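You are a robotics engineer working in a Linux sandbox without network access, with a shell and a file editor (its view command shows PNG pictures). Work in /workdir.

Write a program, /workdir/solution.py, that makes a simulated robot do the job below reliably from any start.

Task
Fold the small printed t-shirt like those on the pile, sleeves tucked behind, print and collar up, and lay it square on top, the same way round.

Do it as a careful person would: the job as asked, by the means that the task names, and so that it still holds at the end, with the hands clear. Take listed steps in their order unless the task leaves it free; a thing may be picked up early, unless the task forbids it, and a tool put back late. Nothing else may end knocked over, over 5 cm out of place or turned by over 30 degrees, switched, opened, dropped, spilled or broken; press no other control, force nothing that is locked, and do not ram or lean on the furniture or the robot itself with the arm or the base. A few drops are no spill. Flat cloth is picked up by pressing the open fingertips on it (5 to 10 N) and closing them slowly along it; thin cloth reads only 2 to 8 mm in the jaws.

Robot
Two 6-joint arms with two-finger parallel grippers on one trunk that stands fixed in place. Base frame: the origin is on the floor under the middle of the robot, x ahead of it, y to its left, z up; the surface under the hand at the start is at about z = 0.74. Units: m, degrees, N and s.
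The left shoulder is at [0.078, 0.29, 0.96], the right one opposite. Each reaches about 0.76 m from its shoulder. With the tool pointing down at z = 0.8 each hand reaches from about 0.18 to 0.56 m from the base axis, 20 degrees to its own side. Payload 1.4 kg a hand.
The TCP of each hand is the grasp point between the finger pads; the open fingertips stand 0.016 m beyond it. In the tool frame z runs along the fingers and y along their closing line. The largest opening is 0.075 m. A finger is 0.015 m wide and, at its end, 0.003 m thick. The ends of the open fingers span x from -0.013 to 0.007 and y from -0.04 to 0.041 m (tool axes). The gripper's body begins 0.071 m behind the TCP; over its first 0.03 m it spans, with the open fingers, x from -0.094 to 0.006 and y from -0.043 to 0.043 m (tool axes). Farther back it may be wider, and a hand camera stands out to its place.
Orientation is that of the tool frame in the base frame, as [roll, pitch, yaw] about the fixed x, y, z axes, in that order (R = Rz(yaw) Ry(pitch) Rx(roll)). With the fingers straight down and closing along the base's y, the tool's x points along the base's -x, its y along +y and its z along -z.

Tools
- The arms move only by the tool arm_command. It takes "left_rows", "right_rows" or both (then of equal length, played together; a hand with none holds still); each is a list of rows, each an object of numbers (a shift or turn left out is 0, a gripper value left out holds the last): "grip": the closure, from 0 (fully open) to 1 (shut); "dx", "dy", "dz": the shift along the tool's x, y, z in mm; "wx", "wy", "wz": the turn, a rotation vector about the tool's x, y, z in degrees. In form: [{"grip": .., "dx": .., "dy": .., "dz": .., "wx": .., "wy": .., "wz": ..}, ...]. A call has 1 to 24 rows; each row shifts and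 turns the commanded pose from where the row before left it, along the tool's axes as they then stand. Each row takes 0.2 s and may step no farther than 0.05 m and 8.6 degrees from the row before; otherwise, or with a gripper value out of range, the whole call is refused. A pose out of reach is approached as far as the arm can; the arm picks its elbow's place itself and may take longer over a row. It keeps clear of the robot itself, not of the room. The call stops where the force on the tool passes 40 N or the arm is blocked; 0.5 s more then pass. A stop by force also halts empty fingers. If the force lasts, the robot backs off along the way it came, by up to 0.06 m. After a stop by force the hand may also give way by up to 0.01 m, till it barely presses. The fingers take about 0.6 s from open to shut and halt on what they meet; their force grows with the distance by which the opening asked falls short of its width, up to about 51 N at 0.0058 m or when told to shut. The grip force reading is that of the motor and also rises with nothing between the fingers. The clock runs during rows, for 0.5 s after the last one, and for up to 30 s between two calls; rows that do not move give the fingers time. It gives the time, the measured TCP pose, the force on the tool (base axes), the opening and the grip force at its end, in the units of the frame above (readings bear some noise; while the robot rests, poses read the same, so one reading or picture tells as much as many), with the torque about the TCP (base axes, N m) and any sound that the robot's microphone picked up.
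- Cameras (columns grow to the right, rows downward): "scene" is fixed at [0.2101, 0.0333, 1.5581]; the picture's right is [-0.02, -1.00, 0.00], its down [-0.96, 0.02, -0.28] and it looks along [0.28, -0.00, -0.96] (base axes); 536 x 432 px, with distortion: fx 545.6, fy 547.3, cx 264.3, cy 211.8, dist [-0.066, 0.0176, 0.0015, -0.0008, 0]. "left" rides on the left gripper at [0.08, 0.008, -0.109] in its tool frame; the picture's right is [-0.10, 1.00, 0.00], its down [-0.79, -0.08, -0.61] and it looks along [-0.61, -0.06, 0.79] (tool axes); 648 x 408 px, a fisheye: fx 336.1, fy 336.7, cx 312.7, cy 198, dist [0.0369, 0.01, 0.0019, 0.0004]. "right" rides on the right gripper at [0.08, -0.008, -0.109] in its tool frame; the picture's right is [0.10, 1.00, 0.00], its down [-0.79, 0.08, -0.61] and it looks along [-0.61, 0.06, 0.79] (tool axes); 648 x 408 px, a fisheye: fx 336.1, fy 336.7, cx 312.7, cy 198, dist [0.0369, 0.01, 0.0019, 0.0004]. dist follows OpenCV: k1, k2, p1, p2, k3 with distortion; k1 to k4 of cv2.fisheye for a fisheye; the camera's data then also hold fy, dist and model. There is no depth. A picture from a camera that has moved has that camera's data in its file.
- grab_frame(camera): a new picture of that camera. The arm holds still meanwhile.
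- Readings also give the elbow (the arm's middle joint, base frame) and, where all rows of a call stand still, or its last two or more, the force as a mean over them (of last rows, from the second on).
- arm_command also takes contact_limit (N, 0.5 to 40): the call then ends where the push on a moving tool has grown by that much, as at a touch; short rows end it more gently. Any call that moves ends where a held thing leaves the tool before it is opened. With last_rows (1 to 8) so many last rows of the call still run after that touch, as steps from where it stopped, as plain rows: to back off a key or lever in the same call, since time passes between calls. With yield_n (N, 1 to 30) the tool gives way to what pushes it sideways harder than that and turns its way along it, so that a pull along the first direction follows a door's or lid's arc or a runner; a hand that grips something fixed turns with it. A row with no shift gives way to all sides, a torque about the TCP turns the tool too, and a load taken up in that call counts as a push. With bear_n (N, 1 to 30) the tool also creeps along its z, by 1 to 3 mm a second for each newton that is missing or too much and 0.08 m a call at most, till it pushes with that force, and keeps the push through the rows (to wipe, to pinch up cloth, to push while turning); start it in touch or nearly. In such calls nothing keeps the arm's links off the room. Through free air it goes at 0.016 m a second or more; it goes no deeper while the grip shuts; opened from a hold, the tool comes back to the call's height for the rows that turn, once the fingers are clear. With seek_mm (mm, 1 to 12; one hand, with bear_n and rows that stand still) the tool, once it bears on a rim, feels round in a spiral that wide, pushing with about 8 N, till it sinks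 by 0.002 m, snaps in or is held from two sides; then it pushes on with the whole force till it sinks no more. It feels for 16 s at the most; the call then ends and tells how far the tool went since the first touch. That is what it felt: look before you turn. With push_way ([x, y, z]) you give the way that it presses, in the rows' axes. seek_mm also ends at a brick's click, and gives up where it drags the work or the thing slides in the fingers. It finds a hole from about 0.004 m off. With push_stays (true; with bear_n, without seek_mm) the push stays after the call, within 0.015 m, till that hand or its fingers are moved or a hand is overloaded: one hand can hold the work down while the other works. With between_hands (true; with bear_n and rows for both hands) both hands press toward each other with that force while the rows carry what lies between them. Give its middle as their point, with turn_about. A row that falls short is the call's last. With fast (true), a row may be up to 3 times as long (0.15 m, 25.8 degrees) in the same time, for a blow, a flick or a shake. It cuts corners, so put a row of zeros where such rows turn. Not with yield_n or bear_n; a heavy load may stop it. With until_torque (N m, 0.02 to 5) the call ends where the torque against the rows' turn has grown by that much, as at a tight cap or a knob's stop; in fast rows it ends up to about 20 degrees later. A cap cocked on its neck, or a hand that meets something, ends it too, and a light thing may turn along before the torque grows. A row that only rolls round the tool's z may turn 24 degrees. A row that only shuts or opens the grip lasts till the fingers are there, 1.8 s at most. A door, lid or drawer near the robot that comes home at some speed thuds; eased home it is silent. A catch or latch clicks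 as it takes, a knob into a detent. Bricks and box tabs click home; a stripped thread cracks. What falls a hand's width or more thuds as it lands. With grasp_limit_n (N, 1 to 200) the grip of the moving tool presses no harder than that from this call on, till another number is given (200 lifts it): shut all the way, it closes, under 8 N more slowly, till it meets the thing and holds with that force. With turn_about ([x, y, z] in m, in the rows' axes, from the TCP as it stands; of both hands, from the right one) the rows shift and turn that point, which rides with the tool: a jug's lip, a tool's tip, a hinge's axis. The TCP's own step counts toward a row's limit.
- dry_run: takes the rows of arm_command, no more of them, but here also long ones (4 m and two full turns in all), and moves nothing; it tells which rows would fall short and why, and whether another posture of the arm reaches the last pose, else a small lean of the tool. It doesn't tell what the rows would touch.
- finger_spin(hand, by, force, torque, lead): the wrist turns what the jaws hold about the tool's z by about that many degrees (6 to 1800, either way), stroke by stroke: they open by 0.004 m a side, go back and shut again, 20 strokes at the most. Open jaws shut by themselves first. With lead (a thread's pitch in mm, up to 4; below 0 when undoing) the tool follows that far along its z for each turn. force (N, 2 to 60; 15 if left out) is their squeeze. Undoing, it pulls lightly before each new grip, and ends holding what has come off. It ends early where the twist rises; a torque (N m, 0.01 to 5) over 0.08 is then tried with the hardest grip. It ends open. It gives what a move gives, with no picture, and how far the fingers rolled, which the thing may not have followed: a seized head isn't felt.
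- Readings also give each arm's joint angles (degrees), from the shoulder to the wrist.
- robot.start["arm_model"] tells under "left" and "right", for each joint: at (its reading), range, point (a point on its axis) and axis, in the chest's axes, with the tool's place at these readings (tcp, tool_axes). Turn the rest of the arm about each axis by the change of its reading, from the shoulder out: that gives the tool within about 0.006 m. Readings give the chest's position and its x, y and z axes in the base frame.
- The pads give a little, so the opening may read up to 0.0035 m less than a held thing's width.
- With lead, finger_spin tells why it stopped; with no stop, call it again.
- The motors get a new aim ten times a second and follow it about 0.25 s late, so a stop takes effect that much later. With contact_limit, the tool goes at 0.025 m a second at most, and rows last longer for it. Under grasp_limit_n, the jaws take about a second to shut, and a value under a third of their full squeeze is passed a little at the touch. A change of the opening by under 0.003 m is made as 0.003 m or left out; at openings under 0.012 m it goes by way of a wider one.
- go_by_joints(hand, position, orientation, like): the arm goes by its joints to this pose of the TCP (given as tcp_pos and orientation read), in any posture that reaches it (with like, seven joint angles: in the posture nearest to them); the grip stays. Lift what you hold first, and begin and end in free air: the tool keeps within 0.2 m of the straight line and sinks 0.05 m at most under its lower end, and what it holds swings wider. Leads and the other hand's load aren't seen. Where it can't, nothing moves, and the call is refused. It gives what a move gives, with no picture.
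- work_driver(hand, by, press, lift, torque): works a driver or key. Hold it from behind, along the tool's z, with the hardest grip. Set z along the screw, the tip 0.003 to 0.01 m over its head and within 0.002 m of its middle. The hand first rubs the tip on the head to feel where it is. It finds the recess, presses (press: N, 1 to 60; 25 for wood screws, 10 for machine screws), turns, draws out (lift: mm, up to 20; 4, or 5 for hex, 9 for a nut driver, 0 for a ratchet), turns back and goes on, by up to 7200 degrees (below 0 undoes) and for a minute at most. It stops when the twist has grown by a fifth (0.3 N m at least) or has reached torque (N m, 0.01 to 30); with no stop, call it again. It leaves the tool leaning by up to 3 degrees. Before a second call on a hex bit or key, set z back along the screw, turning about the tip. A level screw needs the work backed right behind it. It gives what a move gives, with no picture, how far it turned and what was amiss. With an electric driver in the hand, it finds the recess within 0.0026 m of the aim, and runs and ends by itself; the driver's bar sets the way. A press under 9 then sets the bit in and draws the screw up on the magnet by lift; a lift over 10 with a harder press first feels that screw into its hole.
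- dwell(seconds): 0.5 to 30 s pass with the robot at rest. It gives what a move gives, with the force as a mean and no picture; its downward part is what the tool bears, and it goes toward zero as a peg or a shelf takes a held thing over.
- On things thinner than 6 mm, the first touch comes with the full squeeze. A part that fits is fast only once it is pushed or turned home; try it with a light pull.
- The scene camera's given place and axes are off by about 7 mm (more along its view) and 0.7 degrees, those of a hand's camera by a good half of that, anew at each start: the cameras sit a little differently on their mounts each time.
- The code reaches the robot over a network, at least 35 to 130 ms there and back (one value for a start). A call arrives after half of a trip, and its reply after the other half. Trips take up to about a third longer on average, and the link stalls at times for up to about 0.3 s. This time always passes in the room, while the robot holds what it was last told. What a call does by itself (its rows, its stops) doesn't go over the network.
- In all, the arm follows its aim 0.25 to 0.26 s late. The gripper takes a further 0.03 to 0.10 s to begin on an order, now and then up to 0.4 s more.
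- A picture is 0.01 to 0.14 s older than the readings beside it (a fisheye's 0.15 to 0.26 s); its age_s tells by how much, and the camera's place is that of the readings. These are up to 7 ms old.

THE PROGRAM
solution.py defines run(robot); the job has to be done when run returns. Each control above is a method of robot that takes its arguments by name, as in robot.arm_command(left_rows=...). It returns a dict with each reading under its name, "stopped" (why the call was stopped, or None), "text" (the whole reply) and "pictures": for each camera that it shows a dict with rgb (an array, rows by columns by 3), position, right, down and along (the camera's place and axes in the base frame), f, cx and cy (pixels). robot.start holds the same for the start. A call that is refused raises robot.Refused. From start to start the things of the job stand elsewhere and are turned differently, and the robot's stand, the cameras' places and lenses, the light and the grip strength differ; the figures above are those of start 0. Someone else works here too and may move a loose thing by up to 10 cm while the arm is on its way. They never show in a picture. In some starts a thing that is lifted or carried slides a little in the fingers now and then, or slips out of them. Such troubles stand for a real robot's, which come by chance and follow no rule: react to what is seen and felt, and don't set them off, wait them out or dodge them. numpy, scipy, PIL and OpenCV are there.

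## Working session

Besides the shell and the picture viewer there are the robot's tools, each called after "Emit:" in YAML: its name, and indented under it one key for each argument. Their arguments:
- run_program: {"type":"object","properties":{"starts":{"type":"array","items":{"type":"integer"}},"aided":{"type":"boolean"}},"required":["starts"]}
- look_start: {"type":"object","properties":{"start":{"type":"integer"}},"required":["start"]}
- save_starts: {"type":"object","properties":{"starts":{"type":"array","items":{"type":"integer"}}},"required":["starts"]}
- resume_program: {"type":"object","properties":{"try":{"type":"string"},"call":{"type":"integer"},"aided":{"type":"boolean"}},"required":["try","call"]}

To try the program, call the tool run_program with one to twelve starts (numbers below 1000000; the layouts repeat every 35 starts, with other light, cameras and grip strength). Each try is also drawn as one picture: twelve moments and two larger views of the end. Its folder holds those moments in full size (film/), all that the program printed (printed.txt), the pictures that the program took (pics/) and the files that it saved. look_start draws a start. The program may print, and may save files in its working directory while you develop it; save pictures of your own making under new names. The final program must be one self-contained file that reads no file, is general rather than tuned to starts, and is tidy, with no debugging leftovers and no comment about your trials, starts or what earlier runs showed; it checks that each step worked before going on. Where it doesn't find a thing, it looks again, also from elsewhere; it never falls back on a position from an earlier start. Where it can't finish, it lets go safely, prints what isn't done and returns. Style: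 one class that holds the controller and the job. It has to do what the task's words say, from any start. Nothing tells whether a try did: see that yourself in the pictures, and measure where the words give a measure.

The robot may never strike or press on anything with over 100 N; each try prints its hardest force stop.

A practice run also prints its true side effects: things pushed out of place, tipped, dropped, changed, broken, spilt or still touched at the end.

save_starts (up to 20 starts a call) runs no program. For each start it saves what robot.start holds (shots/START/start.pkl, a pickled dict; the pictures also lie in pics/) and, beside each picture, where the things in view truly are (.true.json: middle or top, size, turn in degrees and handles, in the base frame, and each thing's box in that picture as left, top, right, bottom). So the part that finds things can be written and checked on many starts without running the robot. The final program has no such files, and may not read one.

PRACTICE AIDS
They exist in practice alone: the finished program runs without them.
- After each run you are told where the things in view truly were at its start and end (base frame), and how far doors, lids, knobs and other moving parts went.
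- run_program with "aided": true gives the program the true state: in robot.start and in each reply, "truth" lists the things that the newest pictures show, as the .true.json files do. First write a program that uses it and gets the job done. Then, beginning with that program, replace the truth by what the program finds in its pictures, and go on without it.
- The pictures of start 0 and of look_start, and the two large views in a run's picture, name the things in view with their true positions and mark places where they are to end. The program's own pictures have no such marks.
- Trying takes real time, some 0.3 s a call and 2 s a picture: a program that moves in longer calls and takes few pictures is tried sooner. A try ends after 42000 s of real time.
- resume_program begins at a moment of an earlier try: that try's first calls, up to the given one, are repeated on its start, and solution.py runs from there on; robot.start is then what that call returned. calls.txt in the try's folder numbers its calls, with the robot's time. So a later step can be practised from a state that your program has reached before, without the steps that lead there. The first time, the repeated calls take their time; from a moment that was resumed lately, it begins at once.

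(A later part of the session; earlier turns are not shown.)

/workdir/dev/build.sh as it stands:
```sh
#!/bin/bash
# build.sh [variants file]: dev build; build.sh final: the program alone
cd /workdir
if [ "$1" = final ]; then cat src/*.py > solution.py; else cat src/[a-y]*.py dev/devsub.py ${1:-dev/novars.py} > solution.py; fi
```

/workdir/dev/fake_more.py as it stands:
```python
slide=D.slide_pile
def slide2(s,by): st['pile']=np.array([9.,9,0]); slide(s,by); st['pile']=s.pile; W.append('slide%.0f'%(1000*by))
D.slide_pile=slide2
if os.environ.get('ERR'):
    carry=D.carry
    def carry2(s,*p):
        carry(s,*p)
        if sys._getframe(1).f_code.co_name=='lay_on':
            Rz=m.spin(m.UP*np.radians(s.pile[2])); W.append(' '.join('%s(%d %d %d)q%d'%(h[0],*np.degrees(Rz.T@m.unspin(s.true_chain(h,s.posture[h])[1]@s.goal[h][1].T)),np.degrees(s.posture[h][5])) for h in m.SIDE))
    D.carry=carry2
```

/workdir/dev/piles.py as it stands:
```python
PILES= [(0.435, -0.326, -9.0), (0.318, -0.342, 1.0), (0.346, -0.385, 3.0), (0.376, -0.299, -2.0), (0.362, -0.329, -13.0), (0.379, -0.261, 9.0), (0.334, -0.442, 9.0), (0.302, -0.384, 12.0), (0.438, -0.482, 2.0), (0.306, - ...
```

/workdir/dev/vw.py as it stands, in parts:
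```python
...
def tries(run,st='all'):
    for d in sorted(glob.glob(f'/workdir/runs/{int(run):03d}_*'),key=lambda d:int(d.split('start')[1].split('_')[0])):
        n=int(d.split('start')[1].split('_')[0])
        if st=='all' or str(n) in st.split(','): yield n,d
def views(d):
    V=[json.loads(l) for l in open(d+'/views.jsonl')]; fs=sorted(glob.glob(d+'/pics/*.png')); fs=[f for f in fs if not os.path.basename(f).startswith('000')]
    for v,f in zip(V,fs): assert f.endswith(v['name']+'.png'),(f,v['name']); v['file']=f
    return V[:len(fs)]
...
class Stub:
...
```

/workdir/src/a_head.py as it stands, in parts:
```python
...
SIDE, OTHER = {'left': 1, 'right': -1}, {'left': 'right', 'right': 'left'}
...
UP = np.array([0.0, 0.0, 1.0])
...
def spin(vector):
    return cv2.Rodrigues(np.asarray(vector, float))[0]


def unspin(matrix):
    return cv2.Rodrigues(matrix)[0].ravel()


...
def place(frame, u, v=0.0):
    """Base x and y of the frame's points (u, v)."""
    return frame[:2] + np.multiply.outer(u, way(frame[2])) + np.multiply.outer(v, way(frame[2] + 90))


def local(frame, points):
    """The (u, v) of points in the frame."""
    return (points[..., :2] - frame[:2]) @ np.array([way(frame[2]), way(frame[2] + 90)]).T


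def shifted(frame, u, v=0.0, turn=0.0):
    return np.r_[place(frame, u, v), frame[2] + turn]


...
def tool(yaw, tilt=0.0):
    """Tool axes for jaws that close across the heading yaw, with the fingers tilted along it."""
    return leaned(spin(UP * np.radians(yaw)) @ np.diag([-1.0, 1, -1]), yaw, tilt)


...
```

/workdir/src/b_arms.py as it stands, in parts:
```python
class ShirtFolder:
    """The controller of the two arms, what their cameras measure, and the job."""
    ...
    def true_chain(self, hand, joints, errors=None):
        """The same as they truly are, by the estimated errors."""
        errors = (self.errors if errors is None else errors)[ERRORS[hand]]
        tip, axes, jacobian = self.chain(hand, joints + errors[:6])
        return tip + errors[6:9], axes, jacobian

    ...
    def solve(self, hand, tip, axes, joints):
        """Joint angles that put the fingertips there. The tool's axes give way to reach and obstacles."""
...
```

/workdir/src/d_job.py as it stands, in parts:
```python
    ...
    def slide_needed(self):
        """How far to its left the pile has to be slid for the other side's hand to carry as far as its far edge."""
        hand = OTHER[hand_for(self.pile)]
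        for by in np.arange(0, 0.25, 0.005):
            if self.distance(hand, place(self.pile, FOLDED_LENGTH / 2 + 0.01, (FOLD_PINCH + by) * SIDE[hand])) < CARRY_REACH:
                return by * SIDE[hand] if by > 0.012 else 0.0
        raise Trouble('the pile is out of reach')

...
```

```bash
cd /workdir && cat > dev/t23.py <<'E'
# truth at each look at the packet
exec(open('/workdir/dev/vw.py').read())
for run in sys.argv[1:]:
  for n,d in tries(run):
    V=views(d); W=[v for v in V if v['tag']=='views_of']; log=open(d+'/log.txt').read().split('\n'); I=[eval(l[11:]) for l in log if l.startswith('>> inspect')]; out=[]
    for i in range(0,len(W)-2,3):
        P=[t for v in W[i:i+3] for t in v['truth'] if t['name'].startswith('folded') and t['centre'][2]>0.785]
        S=[t for v in W[i:i+3] for t in v['truth'] if t['name'].startswith('small') and t['centre'][2]>0.79]
        if not S: continue
        if P: F=np.r_[P[0]['centre'][:2],P[0]['yaw']+90]
        t=S[0]; L=lambda p:np.round(1000*local(F,np.array(p))).astype(int); C=L(t['corners']); C=C[np.argsort(C[:,0])]; sh=C[2:][np.argsort(C[2:,1])]; fo=C[:2][np.argsort(C[:2,1])]
        out.append('est%+d neck %d,%+d z%d top%d sh %d..%d'%(1000*I[len(out)][-1] if len(out)<len(I) else 0,*L(t['neck']),1000*(t['neck'][2]-0.802),1000*(t['top_z']-0.802),*sh[:,1]))
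    if out:
        out=[o for k,o in enumerate(out) if k<3]
        print(n,' | '.join(out),'fold',*fo.ravel(),[l.strip()[:70] for l in log if l.startswith('      !')])
E
dev/build.sh && OMP_NUM_THREADS=1 TURN=45 timeout 550 python3 dev/fake.py 0 8 22 2>&1 | tail -20
```

```text
The shirt lies folded on the pile.
The shirt lies folded on the pile.
The shirt lies folded on the pile.
0 cpu 5 sim 238.9 slide60; slide-66
8 cpu 5 sim 246.3 slide175; slide-181
22 cpu 5 sim 254.6 pull77; slide85; slide-91
```

Emit:
run_program:
  starts: [35,22,57,8,43,24,6,13,19,23,26,1]
  aided: true

```text
start 35: the program ran to its end; ended at 299 s after 154 calls; force stops 0; side effects: none; picture: runs/028_start35/film.png
truly, at the start (base frame, m): small printed t-shirt middle [0.454, 0.096, 0.742], its own corners (two of the hem, then the upper outer ends) [[0.226, 0.268, 0.742], [0.219, -0.065, 0.742], [0.563, -0.159, 0.743], [0.575, 0.345, 0.743]], the middle of its top edge [0.657, 0.091, 0.742], 100% lying open; folded printed t-shirt middle [0.435, -0.326, 0.792], turned -99.0 degrees; folded printed t-shirt middle [0.437, -0.34, 0.771], turned -98.0 degrees; folded printed t-shirt middle [0.443, -0.335, 0.75], turned -101.0 degrees
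truly, at the end (base frame, m): small printed t-shirt middle [0.425, -0.322, 0.816], its own corners (two of the hem, then the upper outer ends) [[0.501, -0.311, 0.804], [0.498, -0.375, 0.814], [0.461, -0.328, 0.829], [0.491, -0.369, 0.815]], the middle of its top edge [0.533, -0.344, 0.806], 27% lying open; folded printed t-shirt middle [0.44, -0.321, 0.792], turned -102.0 degrees; folded printed t-shirt middle [0.442, -0.331, 0.771], turned -100.0 degrees; folded printed t-shirt middle [0.448, -0.332, 0.75], turned -100.0 degrees; banded t-shirt roll middle [0.472, -0.548, 0.76], turned -89.0 degrees
truly, parts that move: brown carton left bottom flap turns from 90 (shut) to 0 (open) degrees: 0 at the start, 0 to 0 on the way, 0 at the end; brown carton left wall turns from 90 (shut) to 0 (open) degrees: 2 at the start, 2 to 2 on the way, 2 at the end; brown carton front bottom flap turns from 90 (shut) to 0 (open) degrees: 0 at the start, 0 to 0 on the way, 0 at the end; brown carton left top flap turns from 90 (shut) to 0 (open) degrees: 0 at the start, 0 to 0 on the way, 0 at the end; brown carton front top flap turns from 90 (shut) to 0 (open) degrees: 0 at the start, 0 to 0 on the way, 0 at the end
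The shirt lies folded on the pile.

start 22: the program ran to its end; ended at 318 s after 158 calls; force stops 0; side effects: none; picture: runs/028_start22/film.png
truly, at the start (base frame, m): small printed t-shirt middle [0.535, 0.067, 0.742], its own corners (two of the hem, then the upper outer ends) [[0.305, 0.235, 0.742], [0.302, -0.098, 0.742], [0.648, -0.186, 0.743], [0.652, 0.318, 0.743]], the middle of its top edge [0.738, 0.066, 0.742], 100% lying open; folded printed t-shirt middle [0.472, -0.33, 0.792], turned -94.0 degrees; folded printed t-shirt middle [0.475, -0.339, 0.771], turned -93.0 degrees; folded printed t-shirt middle [0.48, -0.336, 0.75], turned -96.0 degrees
truly, at the end (base frame, m): small printed t-shirt middle [0.463, -0.324, 0.816], its own corners (two of the hem, then the upper outer ends) [[0.531, -0.314, 0.807], [0.536, -0.413, 0.812], [0.514, -0.326, 0.828], [0.507, -0.315, 0.812]], the middle of its top edge [0.568, -0.347, 0.82], 26% lying open; folded printed t-shirt middle [0.479, -0.329, 0.792], turned -95.0 degrees; folded printed t-shirt middle [0.483, -0.334, 0.771], turned -94.0 degrees; folded printed t-shirt middle [0.486, -0.334, 0.75], turned -95.0 degrees; banded t-shirt roll middle [0.472, -0.548, 0.76], turned -89.0 degrees
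truly, parts that move: brown carton left bottom flap turns from 90 (shut) to 0 (open) degrees: 0 at the start, 0 to 0 on the way, 0 at the end; brown carton left wall turns from 90 (shut) to 0 (open) degrees: 2 at the start, 2 to 2 on the way, 2 at the end; brown carton front bottom flap turns from 90 (shut) to 0 (open) degrees: 0 at the start, 0 to 0 on the way, 0 at the end; brown carton left top flap turns from 90 (shut) to 0 (open) degrees: 0 at the start, 0 to 0 on the way, 0 at the end; brown carton front top flap turns from 90 (shut) to 0 (open) degrees: 0 at the start, 0 to 0 on the way, 0 at the end
The shirt lies folded on the pile.

start 57: the program ran to its end; ended at 297 s after 146 calls; force stops 0; side effects: none; picture: runs/028_start57/film.png
truly, at the start (base frame, m): small printed t-shirt middle [0.535, 0.067, 0.742], its own corners (two of the hem, then the upper outer ends) [[0.305, 0.235, 0.742], [0.302, -0.098, 0.742], [0.648, -0.186, 0.743], [0.652, 0.318, 0.743]], the middle of its top edge [0.738, 0.066, 0.742], 100% lying open; folded printed t-shirt middle [0.472, -0.33, 0.792], turned -94.0 degrees; folded printed t-shirt middle [0.475, -0.339, 0.771], turned -93.0 degrees; folded printed t-shirt middle [0.48, -0.336, 0.75], turned -96.0 degrees
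truly, at the end (base frame, m): small printed t-shirt middle [0.461, -0.332, 0.819], its own corners (two of the hem, then the upper outer ends) [[0.537, -0.318, 0.805], [0.553, -0.361, 0.817], [0.481, -0.358, 0.84], [0.503, -0.353, 0.825]], the middle of its top edge [0.562, -0.346, 0.811], 24% lying open; folded printed t-shirt middle [0.478, -0.329, 0.792], turned -94.0 degrees; folded printed t-shirt middle [0.481, -0.334, 0.771], turned -94.0 degrees; folded printed t-shirt middle [0.485, -0.334, 0.75], turned -94.0 degrees; banded t-shirt roll middle [0.472, -0.548, 0.76], turned -89.0 degrees
truly, parts that move: brown carton left bottom flap turns from 90 (shut) to 0 (open) degrees: 0 at the start, 0 to 0 on the way, 0 at the end; brown carton left wall turns from 90 (shut) to 0 (open) degrees: 2 at the start, 2 to 2 on the way, 2 at the end; brown carton front bottom flap turns from 90 (shut) to 0 (open) degrees: 0 at the start, 0 to 0 on the way, 0 at the end; brown carton left top flap turns from 90 (shut) to 0 (open) degrees: 0 at the start, 0 to 0 on the way, 0 at the end; brown carton front top flap turns from 90 (shut) to 0 (open) degrees: 0 at the start, 0 to 0 on the way, 0 at the end
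The shirt lies folded on the pile.

start 8: the program ran to its end; ended at 295 s after 142 calls; force stops 0; side effects: none; picture: runs/028_start8/film.png
truly, at the start (base frame, m): small printed t-shirt middle [0.445, -0.07, 0.742], its own corners (two of the hem, then the upper outer ends) [[0.204, 0.082, 0.742], [0.225, -0.25, 0.742], [0.575, -0.314, 0.743], [0.544, 0.189, 0.743]], the middle of its top edge [0.648, -0.057, 0.742], 100% lying open; folded printed t-shirt middle [0.438, -0.482, 0.792], turned -88.0 degrees; folded printed t-shirt middle [0.445, -0.487, 0.771], turned -87.0 degrees; folded printed t-shirt middle [0.448, -0.483, 0.75], turned -90.0 degrees
truly, at the end (base frame, m): small printed t-shirt middle [0.437, -0.477, 0.816], its own corners (two of the hem, then the upper outer ends) [[0.51, -0.426, 0.805], [0.522, -0.502, 0.806], [0.511, -0.454, 0.806], [0.478, -0.472, 0.816]], the middle of its top edge [0.552, -0.46, 0.804], 28% lying open; folded printed t-shirt middle [0.447, -0.481, 0.792], turned -86.0 degrees; folded printed t-shirt middle [0.454, -0.479, 0.771], turned -86.0 degrees; folded printed t-shirt middle [0.457, -0.476, 0.75], turned -85.0 degrees; banded t-shirt roll middle [0.422, -0.698, 0.76], turned -89.0 degrees
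truly, parts that move: brown carton left bottom flap turns from 90 (shut) to 0 (open) degrees: 0 at the start, 0 to 0 on the way, 0 at the end; brown carton left wall turns from 90 (shut) to 0 (open) degrees: 2 at the start, 2 to 2 on the way, 2 at the end; brown carton front bottom flap turns from 90 (shut) to 0 (open) degrees: 0 at the start, 0 to 0 on the way, 0 at the end; brown carton left top flap turns from 90 (shut) to 0 (open) degrees: 0 at the start, 0 to 0 on the way, 0 at the end; brown carton front top flap turns from 90 (shut) to 0 (open) degrees: 0 at the start, 0 to 0 on the way, 0 at the end
The shirt lies folded on the pile.

start 43: the program ran to its end; ended at 273 s after 140 calls; force stops 0; side effects: none; picture: runs/028_start43/film.png
truly, at the start (base frame, m): small printed t-shirt middle [0.445, -0.07, 0.742], its own corners (two of the hem, then the upper outer ends) [[0.204, 0.082, 0.742], [0.225, -0.25, 0.742], [0.575, -0.314, 0.743], [0.544, 0.189, 0.743]], the middle of its top edge [0.648, -0.057, 0.742], 100% lying open; folded printed t-shirt middle [0.438, -0.482, 0.792], turned -88.0 degrees; folded printed t-shirt middle [0.445, -0.487, 0.771], turned -87.0 degrees; folded printed t-shirt middle [0.448, -0.483, 0.75], turned -90.0 degrees
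truly, at the end (base frame, m): small printed t-shirt middle [0.43, -0.476, 0.816], its own corners (two of the hem, then the upper outer ends) [[0.516, -0.426, 0.808], [0.496, -0.532, 0.808], [0.491, -0.487, 0.811], [0.469, -0.485, 0.818]], the middle of its top edge [0.538, -0.475, 0.804], 28% lying open; folded printed t-shirt middle [0.437, -0.484, 0.792], turned -92.0 degrees; folded printed t-shirt middle [0.441, -0.485, 0.771], turned -92.0 degrees; folded printed t-shirt middle [0.446, -0.482, 0.75], turned -90.0 degrees; banded t-shirt roll middle [0.422, -0.698, 0.76], turned -89.0 degrees
truly, parts that move: brown carton left bottom flap turns from 90 (shut) to 0 (open) degrees: 0 at the start, 0 to 0 on the way, 0 at the end; brown carton left wall turns from 90 (shut) to 0 (open) degrees: 2 at the start, 2 to 2 on the way, 2 at the end; brown carton front bottom flap turns from 90 (shut) to 0 (open) degrees: 0 at the start, 0 to 0 on the way, 0 at the end; brown carton left top flap turns from 90 (shut) to 0 (open) degrees: 0 at the start, 0 to 0 on the way, 0 at the end; brown carton front top flap turns from 90 (shut) to 0 (open) degrees: 0 at the start, 0 to 0 on the way, 0 at the end
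The shirt lies folded on the pile.

start 24: the program ran to its end; ended at 215 s after 111 calls; force stops 0; side effects: none; picture: runs/028_start24/film.png
truly, at the start (base frame, m): small printed t-shirt middle [0.476, 0.038, 0.742], its own corners (two of the hem, then the upper outer ends) [[0.267, 0.232, 0.742], [0.226, -0.098, 0.742], [0.558, -0.226, 0.743], [0.621, 0.274, 0.742]], the middle of its top edge [0.677, 0.013, 0.742], 100% lying open; folded printed t-shirt middle [0.301, -0.376, 0.792], turned -95.0 degrees; folded printed t-shirt middle [0.304, -0.387, 0.771], turned -94.0 degrees; folded printed t-shirt middle [0.31, -0.383, 0.75], turned -97.0 degrees
truly, at the end (base frame, m): small printed t-shirt middle [0.29, -0.377, 0.816], its own corners (two of the hem, then the upper outer ends) [[0.366, -0.364, 0.81], [0.382, -0.446, 0.809], [0.321, -0.4, 0.831], [0.352, -0.37, 0.816]], the middle of its top edge [0.398, -0.38, 0.804], 27% lying open; folded printed t-shirt middle [0.301, -0.376, 0.792], turned -95.0 degrees; folded printed t-shirt middle [0.304, -0.387, 0.771], turned -94.0 degrees; folded printed t-shirt middle [0.31, -0.383, 0.75], turned -97.0 degrees; banded t-shirt roll middle [0.422, -0.598, 0.76], turned -89.0 degrees
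truly, parts that move: brown carton left bottom flap turns from 90 (shut) to 0 (open) degrees: 0 at the start, 0 to 0 on the way, 0 at the end; brown carton front bottom flap turns from 90 (shut) to 0 (open) degrees: 0 at the start, 0 to 0 on the way, 0 at the end; brown carton left wall turns from 90 (shut) to 0 (open) degrees: 2 at the start, 2 to 2 on the way, 2 at the end
The shirt lies folded on the pile.

start 6: the program ran to its end; ended at 299 s after 149 calls; force stops 0; side effects: none; picture: runs/028_start6/film.png
truly, at the start (base frame, m): small printed t-shirt middle [0.481, 0.003, 0.742], its own corners (two of the hem, then the upper outer ends) [[0.251, 0.171, 0.742], [0.248, -0.162, 0.742], [0.594, -0.25, 0.743], [0.598, 0.254, 0.743]], the middle of its top edge [0.684, 0.002, 0.742], 100% lying open; folded printed t-shirt middle [0.334, -0.442, 0.792], turned -81.0 degrees; folded printed t-shirt middle [0.34, -0.443, 0.771], turned -80.0 degrees; folded printed t-shirt middle [0.345, -0.436, 0.75], turned -83.0 degrees
truly, at the end (base frame, m): small printed t-shirt middle [0.327, -0.441, 0.815], its own corners (two of the hem, then the upper outer ends) [[0.386, -0.393, 0.807], [0.426, -0.499, 0.804], [0.373, -0.463, 0.807], [0.372, -0.417, 0.804]], the middle of its top edge [0.444, -0.427, 0.805], 29% lying open; folded printed t-shirt middle [0.334, -0.442, 0.792], turned -81.0 degrees; folded printed t-shirt middle [0.338, -0.44, 0.771], turned -78.0 degrees; folded printed t-shirt middle [0.344, -0.44, 0.75], turned -80.0 degrees; banded t-shirt roll middle [0.422, -0.648, 0.76], turned -89.0 degrees
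truly, parts that move: brown carton left bottom flap turns from 90 (shut) to 0 (open) degrees: 0 at the start, 0 to 0 on the way, 0 at the end; brown carton front bottom flap turns from 90 (shut) to 0 (open) degrees: 0 at the start, 0 to 0 on the way, 0 at the end; brown carton left wall turns from 90 (shut) to 0 (open) degrees: 2 at the start, 2 to 2 on the way, 2 at the end; brown carton left top flap turns from 90 (shut) to 0 (open) degrees: 0 at the start, 0 to 0 on the way, 0 at the end; brown carton front top flap turns from 90 (shut) to 0 (open) degrees: 0 at the start, 0 to 0 on the way, 0 at the end
The shirt lies folded on the pile.

start 13: the program ran to its end; ended at 246 s after 131 calls; force stops 0; side effects: none; picture: runs/028_start13/film.png
truly, at the start (base frame, m): small printed t-shirt middle [0.478, 0.087, 0.742], its own corners (two of the hem, then the upper outer ends) [[0.239, 0.243, 0.742], [0.254, -0.09, 0.742], [0.604, -0.16, 0.743], [0.581, 0.344, 0.743]], the middle of its top edge [0.681, 0.096, 0.742], 100% lying open; folded printed t-shirt middle [0.378, -0.337, 0.792], turned -80.0 degrees; folded printed t-shirt middle [0.384, -0.338, 0.771], turned -78.0 degrees; folded printed t-shirt middle [0.389, -0.331, 0.75], turned -81.0 degrees
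truly, at the end (base frame, m): small printed t-shirt middle [0.368, -0.339, 0.816], its own corners (two of the hem, then the upper outer ends) [[0.449, -0.319, 0.804], [0.458, -0.429, 0.807], [0.405, -0.379, 0.817], [0.435, -0.36, 0.81]], the middle of its top edge [0.483, -0.307, 0.804], 28% lying open; folded printed t-shirt middle [0.378, -0.337, 0.792], turned -80.0 degrees; folded printed t-shirt middle [0.384, -0.338, 0.771], turned -78.0 degrees; folded printed t-shirt middle [0.389, -0.331, 0.75], turned -81.0 degrees; banded t-shirt roll middle [0.472, -0.548, 0.76], turned -89.0 degrees
truly, parts that move: brown carton left bottom flap turns from 90 (shut) to 0 (open) degrees: 0 at the start, 0 to 0 on the way, 0 at the end; brown carton left wall turns from 90 (shut) to 0 (open) degrees: 2 at the start, 2 to 2 on the way, 2 at the end; brown carton front bottom flap turns from 90 (shut) to 0 (open) degrees: 0 at the start, 0 to 0 on the way, 0 at the end; brown carton left top flap turns from 90 (shut) to 0 (open) degrees: 0 at the start, 0 to 0 on the way, 0 at the end
The shirt lies folded on the pile.

start 19: the program ran to its end; ended at 296 s after 145 calls; force stops 0; side effects: none; picture: runs/028_start19/film.png
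truly, at the start (base frame, m): small printed t-shirt middle [0.522, -0.001, 0.742], its own corners (two of the hem, then the upper outer ends) [[0.3, 0.178, 0.742], [0.282, -0.155, 0.742], [0.623, -0.26, 0.743], [0.651, 0.244, 0.743]], the middle of its top edge [0.725, -0.013, 0.742], 100% lying open; folded printed t-shirt middle [0.371, -0.412, 0.792], turned -107.0 degrees; folded printed t-shirt middle [0.371, -0.423, 0.771], turned -106.0 degrees; folded printed t-shirt middle [0.378, -0.417, 0.75], turned -108.0 degrees
truly, at the end (base frame, m): small printed t-shirt middle [0.367, -0.414, 0.815], its own corners (two of the hem, then the upper outer ends) [[0.448, -0.423, 0.806], [0.432, -0.506, 0.809], [0.382, -0.411, 0.814], [0.427, -0.432, 0.815]], the middle of its top edge [0.471, -0.444, 0.808], 27% lying open; folded printed t-shirt middle [0.376, -0.415, 0.792], turned -107.0 degrees; folded printed t-shirt middle [0.378, -0.421, 0.771], turned -106.0 degrees; folded printed t-shirt middle [0.383, -0.42, 0.75], turned -106.0 degrees; banded t-shirt roll middle [0.472, -0.648, 0.76], turned -89.0 degrees
truly, parts that move: brown carton left bottom flap turns from 90 (shut) to 0 (open) degrees: 0 at the start, 0 to 0 on the way, 0 at the end; brown carton front bottom flap turns from 90 (shut) to 0 (open) degrees: 0 at the start, 0 to 0 on the way, 0 at the end; brown carton left wall turns from 90 (shut) to 0 (open) degrees: 2 at the start, 2 to 2 on the way, 2 at the end; brown carton left top flap turns from 90 (shut) to 0 (open) degrees: 0 at the start, 0 to 0 on the way, 0 at the end
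The shirt lies folded on the pile.

start 23: the program ran to its end; ended at 266 s after 138 calls; force stops 0; side effects: none; picture: runs/028_start23/film.png
truly, at the start (base frame, m): small printed t-shirt middle [0.451, -0.035, 0.742], its own corners (two of the hem, then the upper outer ends) [[0.23, 0.145, 0.742], [0.21, -0.187, 0.742], [0.55, -0.294, 0.743], [0.581, 0.209, 0.743]], the middle of its top edge [0.654, -0.048, 0.742], 100% lying open; folded printed t-shirt middle [0.327, -0.398, 0.792], turned -98.0 degrees; folded printed t-shirt middle [0.33, -0.41, 0.771], turned -97.0 degrees; folded printed t-shirt middle [0.336, -0.407, 0.75], turned -99.0 degrees
truly, at the end (base frame, m): small printed t-shirt middle [0.322, -0.394, 0.815], its own corners (two of the hem, then the upper outer ends) [[0.412, -0.37, 0.807], [0.39, -0.422, 0.812], [0.402, -0.375, 0.815], [0.364, -0.412, 0.815]], the middle of its top edge [0.439, -0.401, 0.805], 28% lying open; folded printed t-shirt middle [0.331, -0.397, 0.792], turned -99.0 degrees; folded printed t-shirt middle [0.334, -0.408, 0.771], turned -97.0 degrees; folded printed t-shirt middle [0.338, -0.41, 0.75], turned -98.0 degrees; banded t-shirt roll middle [0.422, -0.648, 0.76], turned -89.0 degrees
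truly, parts that move: brown carton left bottom flap turns from 90 (shut) to 0 (open) degrees: 0 at the start, 0 to 0 on the way, 0 at the end; brown carton front bottom flap turns from 90 (shut) to 0 (open) degrees: 0 at the start, 0 to 0 on the way, 0 at the end; brown carton left wall turns from 90 (shut) to 0 (open) degrees: 2 at the start, 2 to 2 on the way, 2 at the end; brown carton left top flap turns from 90 (shut) to 0 (open) degrees: 0 at the start, 0 to 0 on the way, 0 at the end
The shirt lies folded on the pile.

start 26: the program ran to its end; ended at 213 s after 111 calls; force stops 0; side effects: none; picture: runs/028_start26/film.png
truly, at the start (base frame, m): small printed t-shirt middle [0.477, 0.034, 0.742], its own corners (two of the hem, then the upper outer ends) [[0.252, 0.209, 0.742], [0.239, -0.123, 0.742], [0.582, -0.223, 0.743], [0.602, 0.281, 0.743]], the middle of its top edge [0.68, 0.026, 0.742], 100% lying open; folded printed t-shirt middle [0.294, -0.379, 0.792], turned -92.0 degrees; folded printed t-shirt middle [0.297, -0.387, 0.771], turned -91.0 degrees; folded printed t-shirt middle [0.303, -0.383, 0.75], turned -94.0 degrees
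truly, at the end (base frame, m): small printed t-shirt middle [0.282, -0.378, 0.815], its own corners (two of the hem, then the upper outer ends) [[0.359, -0.353, 0.81], [0.368, -0.444, 0.807], [0.315, -0.399, 0.813], [0.35, -0.371, 0.806]], the middle of its top edge [0.393, -0.375, 0.804], 28% lying open; folded printed t-shirt middle [0.294, -0.379, 0.792], turned -92.0 degrees; folded printed t-shirt middle [0.297, -0.387, 0.771], turned -91.0 degrees; folded printed t-shirt middle [0.303, -0.383, 0.75], turned -94.0 degrees; banded t-shirt roll middle [0.422, -0.598, 0.76], turned -89.0 degrees
truly, parts that move: brown carton left bottom flap turns from 90 (shut) to 0 (open) degrees: 0 at the start, 0 to 0 on the way, 0 at the end; brown carton front bottom flap turns from 90 (shut) to 0 (open) degrees: 0 at the start, 0 to 0 on the way, 0 at the end; brown carton left wall turns from 90 (shut) to 0 (open) degrees: 2 at the start, 2 to 2 on the way, 2 at the end
The shirt lies folded on the pile.

start 1: the program ran to its end; ended at 204 s after 113 calls; force stops 0; side effects: none; picture: runs/028_start1/film.png
truly, at the start (base frame, m): small printed t-shirt middle [0.448, 0.034, 0.742], its own corners (two of the hem, then the upper outer ends) [[0.245, 0.235, 0.742], [0.193, -0.094, 0.742], [0.522, -0.233, 0.743], [0.6, 0.265, 0.743]], the middle of its top edge [0.648, 0.002, 0.742], 100% lying open; folded printed t-shirt middle [0.318, -0.342, 0.792], turned -89.0 degrees; folded printed t-shirt middle [0.324, -0.348, 0.771], turned -88.0 degrees; folded printed t-shirt middle [0.327, -0.344, 0.75], turned -91.0 degrees
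truly, at the end (base frame, m): small printed t-shirt middle [0.309, -0.337, 0.815], its own corners (two of the hem, then the upper outer ends) [[0.388, -0.305, 0.81], [0.404, -0.386, 0.808], [0.35, -0.333, 0.81], [0.37, -0.334, 0.808]], the middle of its top edge [0.422, -0.33, 0.804], 28% lying open; folded printed t-shirt middle [0.318, -0.342, 0.792], turned -89.0 degrees; folded printed t-shirt middle [0.324, -0.348, 0.771], turned -88.0 degrees; folded printed t-shirt middle [0.327, -0.344, 0.75], turned -91.0 degrees; banded t-shirt roll middle [0.422, -0.598, 0.76], turned -89.0 degrees
truly, parts that move: brown carton left bottom flap turns from 90 (shut) to 0 (open) degrees: 0 at the start, 0 to 0 on the way, 0 at the end; brown carton left wall turns from 90 (shut) to 0 (open) degrees: 2 at the start, 2 to 2 on the way, 2 at the end
The shirt lies folded on the pile.
```

```bash
cd /workdir && python3 dev/t23.py 28; python3 dev/ev.py 28 all f >/dev/null; python3 - <<'E'
import glob,re
m=[]
for d in sorted(glob.glob('runs/028_start*')):
    L=[l for l in open(d+'/log.txt') if ' r=' in l]; r=[int(re.search(r' r=(\d+)',l)[1]) for l in L]
    m.append(max((b-a,L[i+1].split()[0]) for i,(a,b) in enumerate(zip(r,r[1:]))))
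print(m)
E
```

```text
1 est+6 neck 101,+10 z2 top42 sh -72..104 | est+7 neck 104,+10 z2 top33 sh -74..105 fold -103 -88 -112 84 []
6 est-17 neck 95,-13 z2 top39 sh -100..83 | est+0 neck 109,-1 z9 top37 sh -83..93 | est-5 neck 110,-3 z3 top31 sh -90..96 fold -105 -88 -102 92 []
8 est+11 neck 106,+19 z2 top39 sh -72..97 | est+12 neck 104,+16 z2 top31 sh -75..109 | est+14 neck 104,+16 z2 top31 sh -75..109 fold -105 -79 -111 79 []
13 est+31 neck 89,+23 z2 top42 sh -102..93 | est+16 neck 105,+10 z2 top40 sh -104..81 | est+17 neck 109,+11 z2 top35 sh -104..82 fold -107 -79 -95 87 []
19 est+4 neck 98,+3 z8 top44 sh -73..106 | est+0 neck 99,+1 z6 top35 sh -75..104 | est+2 neck 99,+1 z6 top35 sh -75..104 fold -107 -85 -107 76 []
22 est+12 neck 99,-2 z15 top48 sh -66..101 | est+4 neck 88,+4 z17 top47 sh -69..96 | est-4 neck 89,-9 z17 top41 sh -79..95 fold -102 -81 -107 89 []
23 est+9 neck 107,+13 z7 top41 sh -91..106 | est+11 neck 106,+12 z4 top32 sh -96..107 | est+11 neck 106,+12 z4 top32 sh -96..107 fold -103 -87 -109 80 []
24 est-2 neck 90,+5 z2 top45 sh -89..98 | est+2 neck 97,+4 z2 top38 sh -92..101 fold -106 -85 -106 83 []
26 est+8 neck 95,+7 z4 top45 sh -92..101 | est+13 neck 99,+7 z2 top34 sh -95..104 fold -109 -86 -113 83 []
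35 est-4 neck 91,-1 z9 top49 sh -84..93 | est-10 neck 95,-3 z5 top36 sh -91..93 | est-8 neck 95,-3 z5 top36 sh -91..93 fold -108 -84 -111 75 []
43 est+7 neck 100,+15 z8 top49 sh -82..94 | est+5 neck 101,+14 z2 top37 sh -85..97 | est+7 neck 101,+14 z2 top37 sh -85..97 fold -103 -76 -105 83 []
57 est-3 neck 99,-3 z24 top56 sh -81..68 | est-16 neck 86,-10 z10 top50 sh -80..67 | est-13 neck 86,-10 z10 top50 sh -80..67 fold -104 -86 -102 81 []
[(227, 'tuck'), (255, 'tuck'), (256, 'tuck'), (280, 'tuck'), (308, 'release'), (328, 'release'), (285, 'release'), (268, 'tuck'), (291, 'release'), (284, 'tuck'), (274, 'tuck'), (260, 'release')]
```

View /workdir/dev/sheet.png

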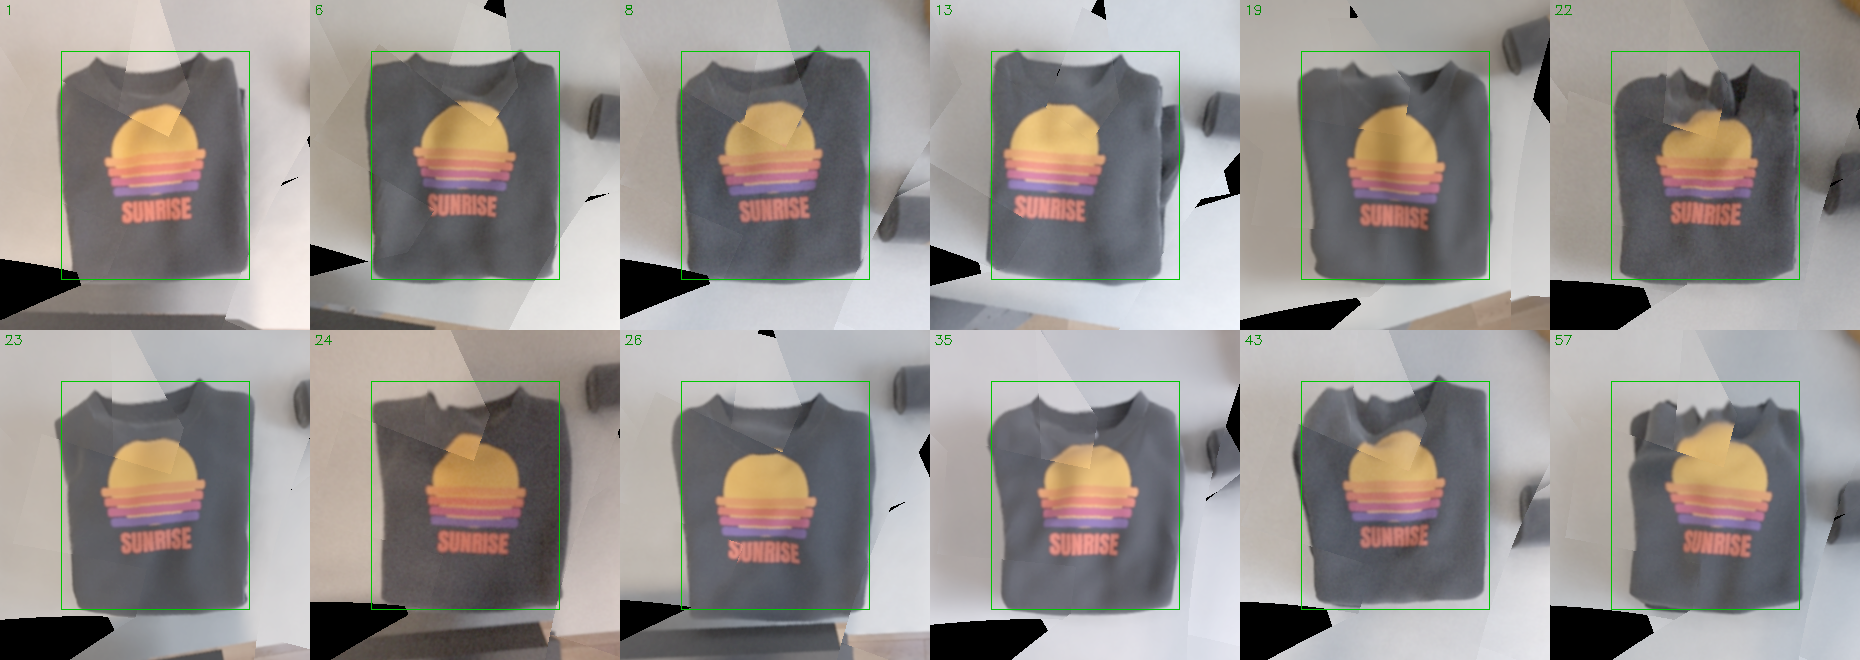

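```bash
cd /workdir && python3 dev/t15.py 28; sed -n '/def lay_on/,/self.release()/p' src/d_job.py
```

```text
28   1    5    1   12   -2   77   37    2   20    3  -19   97  704  =>   10    2  179   16  104
28   6    5    4    7   -7   79   27    1   25    3  -21   94  726  =>   -2    3  186    4  111
28   8    0    3    1   -3   83   45    4   23    8  -21   89  737  =>   14    2  183   15  106
28  13   21    2    7   -5   76   35    1   22    2  -19   93  700  =>   11    2  187  -11  109
28  19   14   -2    7    1   88   47    8   10   18  -11   96  737  =>    0    6  180   13   99
28  22    0    0   -6   -8   89   54    8   24   18  -19   91  733  =>  -10   18  173    9   90
28  23    9    1    8   -3   83   42    4   20    9  -19   94  735  =>   13    3  204    7  107
28  24    6    1    9   -3   83   37    4   21    7  -20   91  741  =>    4    2  193    4   97
28  26   18    2    9   -7   81   34    3   24    5  -16   96  724  =>    7    2  199    5   99
28  35   11   -2    5   -2   90   49    9   14   20  -15   94  734  =>   -3    4  186    1   96
28  43    1    2    8   -6   85   46    5   20   10  -19   89  743  =>   13    2  182    5  101
28  57   11   -2   -5  -10   89   54    8   24   17  -19   88  733  =>  -11    9  147   -8   85
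       neck0 midv  dz   du  tiltL tiltR pitL pitR yawL yawR  gap reach => neckv neckz shw shmid necku
    def lay_on(self, strip):
        """Lifts the strip by its middle, so that it hangs in two halves, and lays it on the pile."""
        def spots(frame, u, out=0.0, roll=0, hands=SIDE):
            return {hand: (place(frame, u + lead[hand], (spread[hand] + out) * SIDE[hand]),
                           tool(frame[2] - 90 * SIDE[hand], tilts[hand] + roll * rolls[hand])) for hand in hands}

        def held(frame, u, height, step, roll=1, **more):
            return self.above(spots(frame, u, 0.003, roll), height, step=step, **more)

        by_pile = hand_for(self.pile), OTHER[hand_for(self.pile)]
        tilts, rolls = dict(zip(by_pile, FOLD_TILTS)), dict(zip(by_pile, FOLD_ROLLS))
        spread, lead, thin = dict.fromkeys(SIDE, FOLD_PINCH), dict.fromkeys(SIDE, 0.0), list(SIDE)
        fold, level, edge = NECK_U - UPPER_LENGTH, self.top - TABLE, FOLDED_LENGTH / 2
        self.move(self.above(spots(strip, fold, 0.04), 0.15))
        for out in (0, 0.012, -0.008, 0.02):
            if out:
                self.set_jaws(thin, 0.022)
            spread.update(dict.fromkeys(thin, FOLD_PINCH + out))
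            self.pinch(spots(strip, fold, hands=thin))
            thin = [hand for hand in thin if self.reading[hand + '_opening'] < ALL_LAYERS]
            if not thin:
                break
        clear = level + UPPER_LENGTH + 0.04
        lift = held(strip, fold + 0.01, 0.12, 0.03, roll=0), held(strip, fold + 0.02, clear, 0.04)
        # A wrist that can't turn all the way with the shirt draws its corner back, and so is led ahead.
        for hand, (point, axes) in spots(self.pile, -edge, roll=1).items():
            short = unspin(axes @ self.nearest_axes(hand, np.r_[point, self.top + 0.025], axes).T)[2]
            lead[hand] = -0.016 * short * SIDE[hand]
        self.carry(*lift, held(self.pile, edge + 0.01, clear, 0.035),
                   held(self.pile, edge + 0.01, clear - 0.005, 0.035, rows=2))
        self.carry(held(self.pile, edge + 0.01, level + UPPER_LENGTH, 0.02),
                   held(self.pile, 0.04 - edge, level + 0.035, 0.025), held(self.pile, 0.02 - edge, level + 0.025, 0.02))
        self.release()
```

```bash
cd /workdir && cat > dev/t24.py <<'E'
exec(open('/workdir/dev/vw.py').read())
for n in (1,13,26,24,6,8,23,19,0,4,20,16,25,29,22):
    s=ShirtFolder(Stub(0)); s.pile=np.array(PILES[n]); s.top=0.803; s.pile=shifted(s.pile,0,s.slide_needed()); o=[]
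    for h,tilt in (('left',70),('right',45),('right',30),('right',15)):
        tip=np.r_[place(s.pile,0.1245,0.052*SIDE[h]),s.top+0.24]; axes=tool(s.pile[2]-90*SIDE[h],tilt)
        q=s.solve(h,tip,axes,s.posture[h]); q=s.solve(h,tip,axes,q); t,ax,_=s.true_chain(h,q); A=spin(-UP*np.radians(s.pile[2]))@ax
        miss=np.degrees(spin(-UP*np.radians(s.pile[2]))@unspin(ax@axes.T))
        o.append('%s%d: tilt %d miss %s q%s'%(h[0],tilt,np.degrees(np.arctan2(-SIDE[h]*A[1,2],-A[2,2])),np.round(miss).astype(int),np.degrees(q)[3:].astype(int) if tilt==45 else ''))
    print(n,np.round(s.pile,2),*o)
print(np.degrees([s.arms['right']['low'],s.arms['right']['high']]))
E
python3 dev/t24.py
```

```text
1 [ 0.32 -0.34  1.  ] l70: tilt 75 miss [-5 -2  3] q r45: tilt 36 miss [ -8 -19 -17] q[  79   47 -104] r30: tilt 23 miss [ -7 -19 -10] q r15: tilt 9 miss [ -5 -17  -4] q
13 [ 0.38 -0.34 10.  ] l70: tilt 75 miss [-6 -2  3] q r45: tilt 35 miss [ -9 -22 -20] q[  79   46 -104] r30: tilt 21 miss [ -8 -23 -11] q r15: tilt 7 miss [ -7 -20  -4] q
26 [ 0.29 -0.38 -2.  ] l70: tilt 80 miss [-11  -4   6] q r45: tilt 33 miss [-11 -22 -17] q[  79   48 -112] r30: tilt 21 miss [ -9 -21  -7] q r15: tilt 8 miss [ -7 -17  -4] q
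24 [ 0.3  -0.38 -5.  ] l70: tilt 83 miss [-13  -6   9] q r45: tilt 36 miss [ -9 -23 -14] q[  79   46 -112] r30: tilt 22 miss [ -8 -19 -10] q r15: tilt 9 miss [ -6 -17  -4] q
6 [ 0.33 -0.4   9.  ] l70: tilt 81 miss [-11  -3   5] q r45: tilt 27 miss [-16 -23 -23] q[  79   50 -112] r30: tilt 15 miss [-14 -21 -14] q r15: tilt 3 miss [-11 -18  -6] q
8 [ 0.43 -0.31  2.  ] l70: tilt 85 miss [-15  -8  12] q r45: tilt 43 miss [ -2 -21 -18] q[ 79  43 -93] r30: tilt 27 miss [ -3 -23 -11] q r15: tilt 12 miss [ -3 -23  -4] q
23 [ 0.33 -0.35 -8.  ] l70: tilt 85 miss [-15  -8  13] q r45: tilt 39 miss [ -5 -17 -16] q[  79   46 -100] r30: tilt 25 miss [ -4 -18  -9] q r15: tilt 11 miss [ -3 -17  -3] q
19 [  0.41  -0.27 -17.  ] l70: tilt 89 miss [-17 -15  24] q r45: tilt 46 miss [  1 -10  -9] q[ 79  43 -82] r30: tilt 32 miss [  2 -13  -6] q r15: tilt 18 miss [  3 -17  -3] q
0 [ 0.44 -0.27 -9.  ] l70: tilt 88 miss [-17 -13  20] q r45: tilt 47 miss [  2 -14 -12] q[ 79  42 -82] r30: tilt 32 miss [  2 -18  -8] q r15: tilt 17 miss [  2 -21  -3] q
4 [  0.36  -0.33 -13.  ] l70: tilt 88 miss [-17 -12  19] q r45: tilt 43 miss [ -2 -14 -13] q[ 79  44 -93] r30: tilt 28 miss [ -1 -16  -8] q r15: tilt 14 miss [ -1 -17  -3] q
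20 [ 0.45 -0.27 -4.  ] l70: tilt 87 miss [-16 -11  17] q r45: tilt 46 miss [  1 -17 -14] q[ 79  42 -85] r30: tilt 31 miss [  1 -21  -9] q r15: tilt 15 miss [  0 -23  -4] q
16 [ 0.35 -0.34 -9.  ] l70: tilt 87 miss [-16  -9  15] q r45: tilt 41 miss [ -3 -16 -15] q[ 79  45 -96] r30: tilt 27 miss [ -3 -18  -9] q r15: tilt 12 miss [ -2 -17  -3] q
25 [ 0.36 -0.35 -2.  ] l70: tilt 85 miss [-15  -7  11] q r45: tilt 39 miss [ -6 -19 -17] q[  79   45 -100] r30: tilt 24 miss [ -5 -20 -10] q r15: tilt 10 miss [ -5 -19  -4] q
29 [  0.31  -0.35 -13.  ] l70: tilt 85 miss [-15  -8  14] q r45: tilt 39 miss [ -5 -16 -15] q[ 79  46 -99] r30: tilt 26 miss [ -4 -17  -9] q r15: tilt 12 miss [ -3 -16  -3] q
22 [ 0.48 -0.25 -4.  ] l70: tilt 88 miss [-16 -12  19] q r45: tilt 49 miss [  3 -18 -14] q[ 75  41 -80] r30: tilt 33 miss [  3 -23  -9] q r15: tilt 18 miss [  2 -26  -3] q
[[-143.  -80.   23.  -79.    8. -112.]
 [ 168.  110.  169.   79.  172.  112.]]
```

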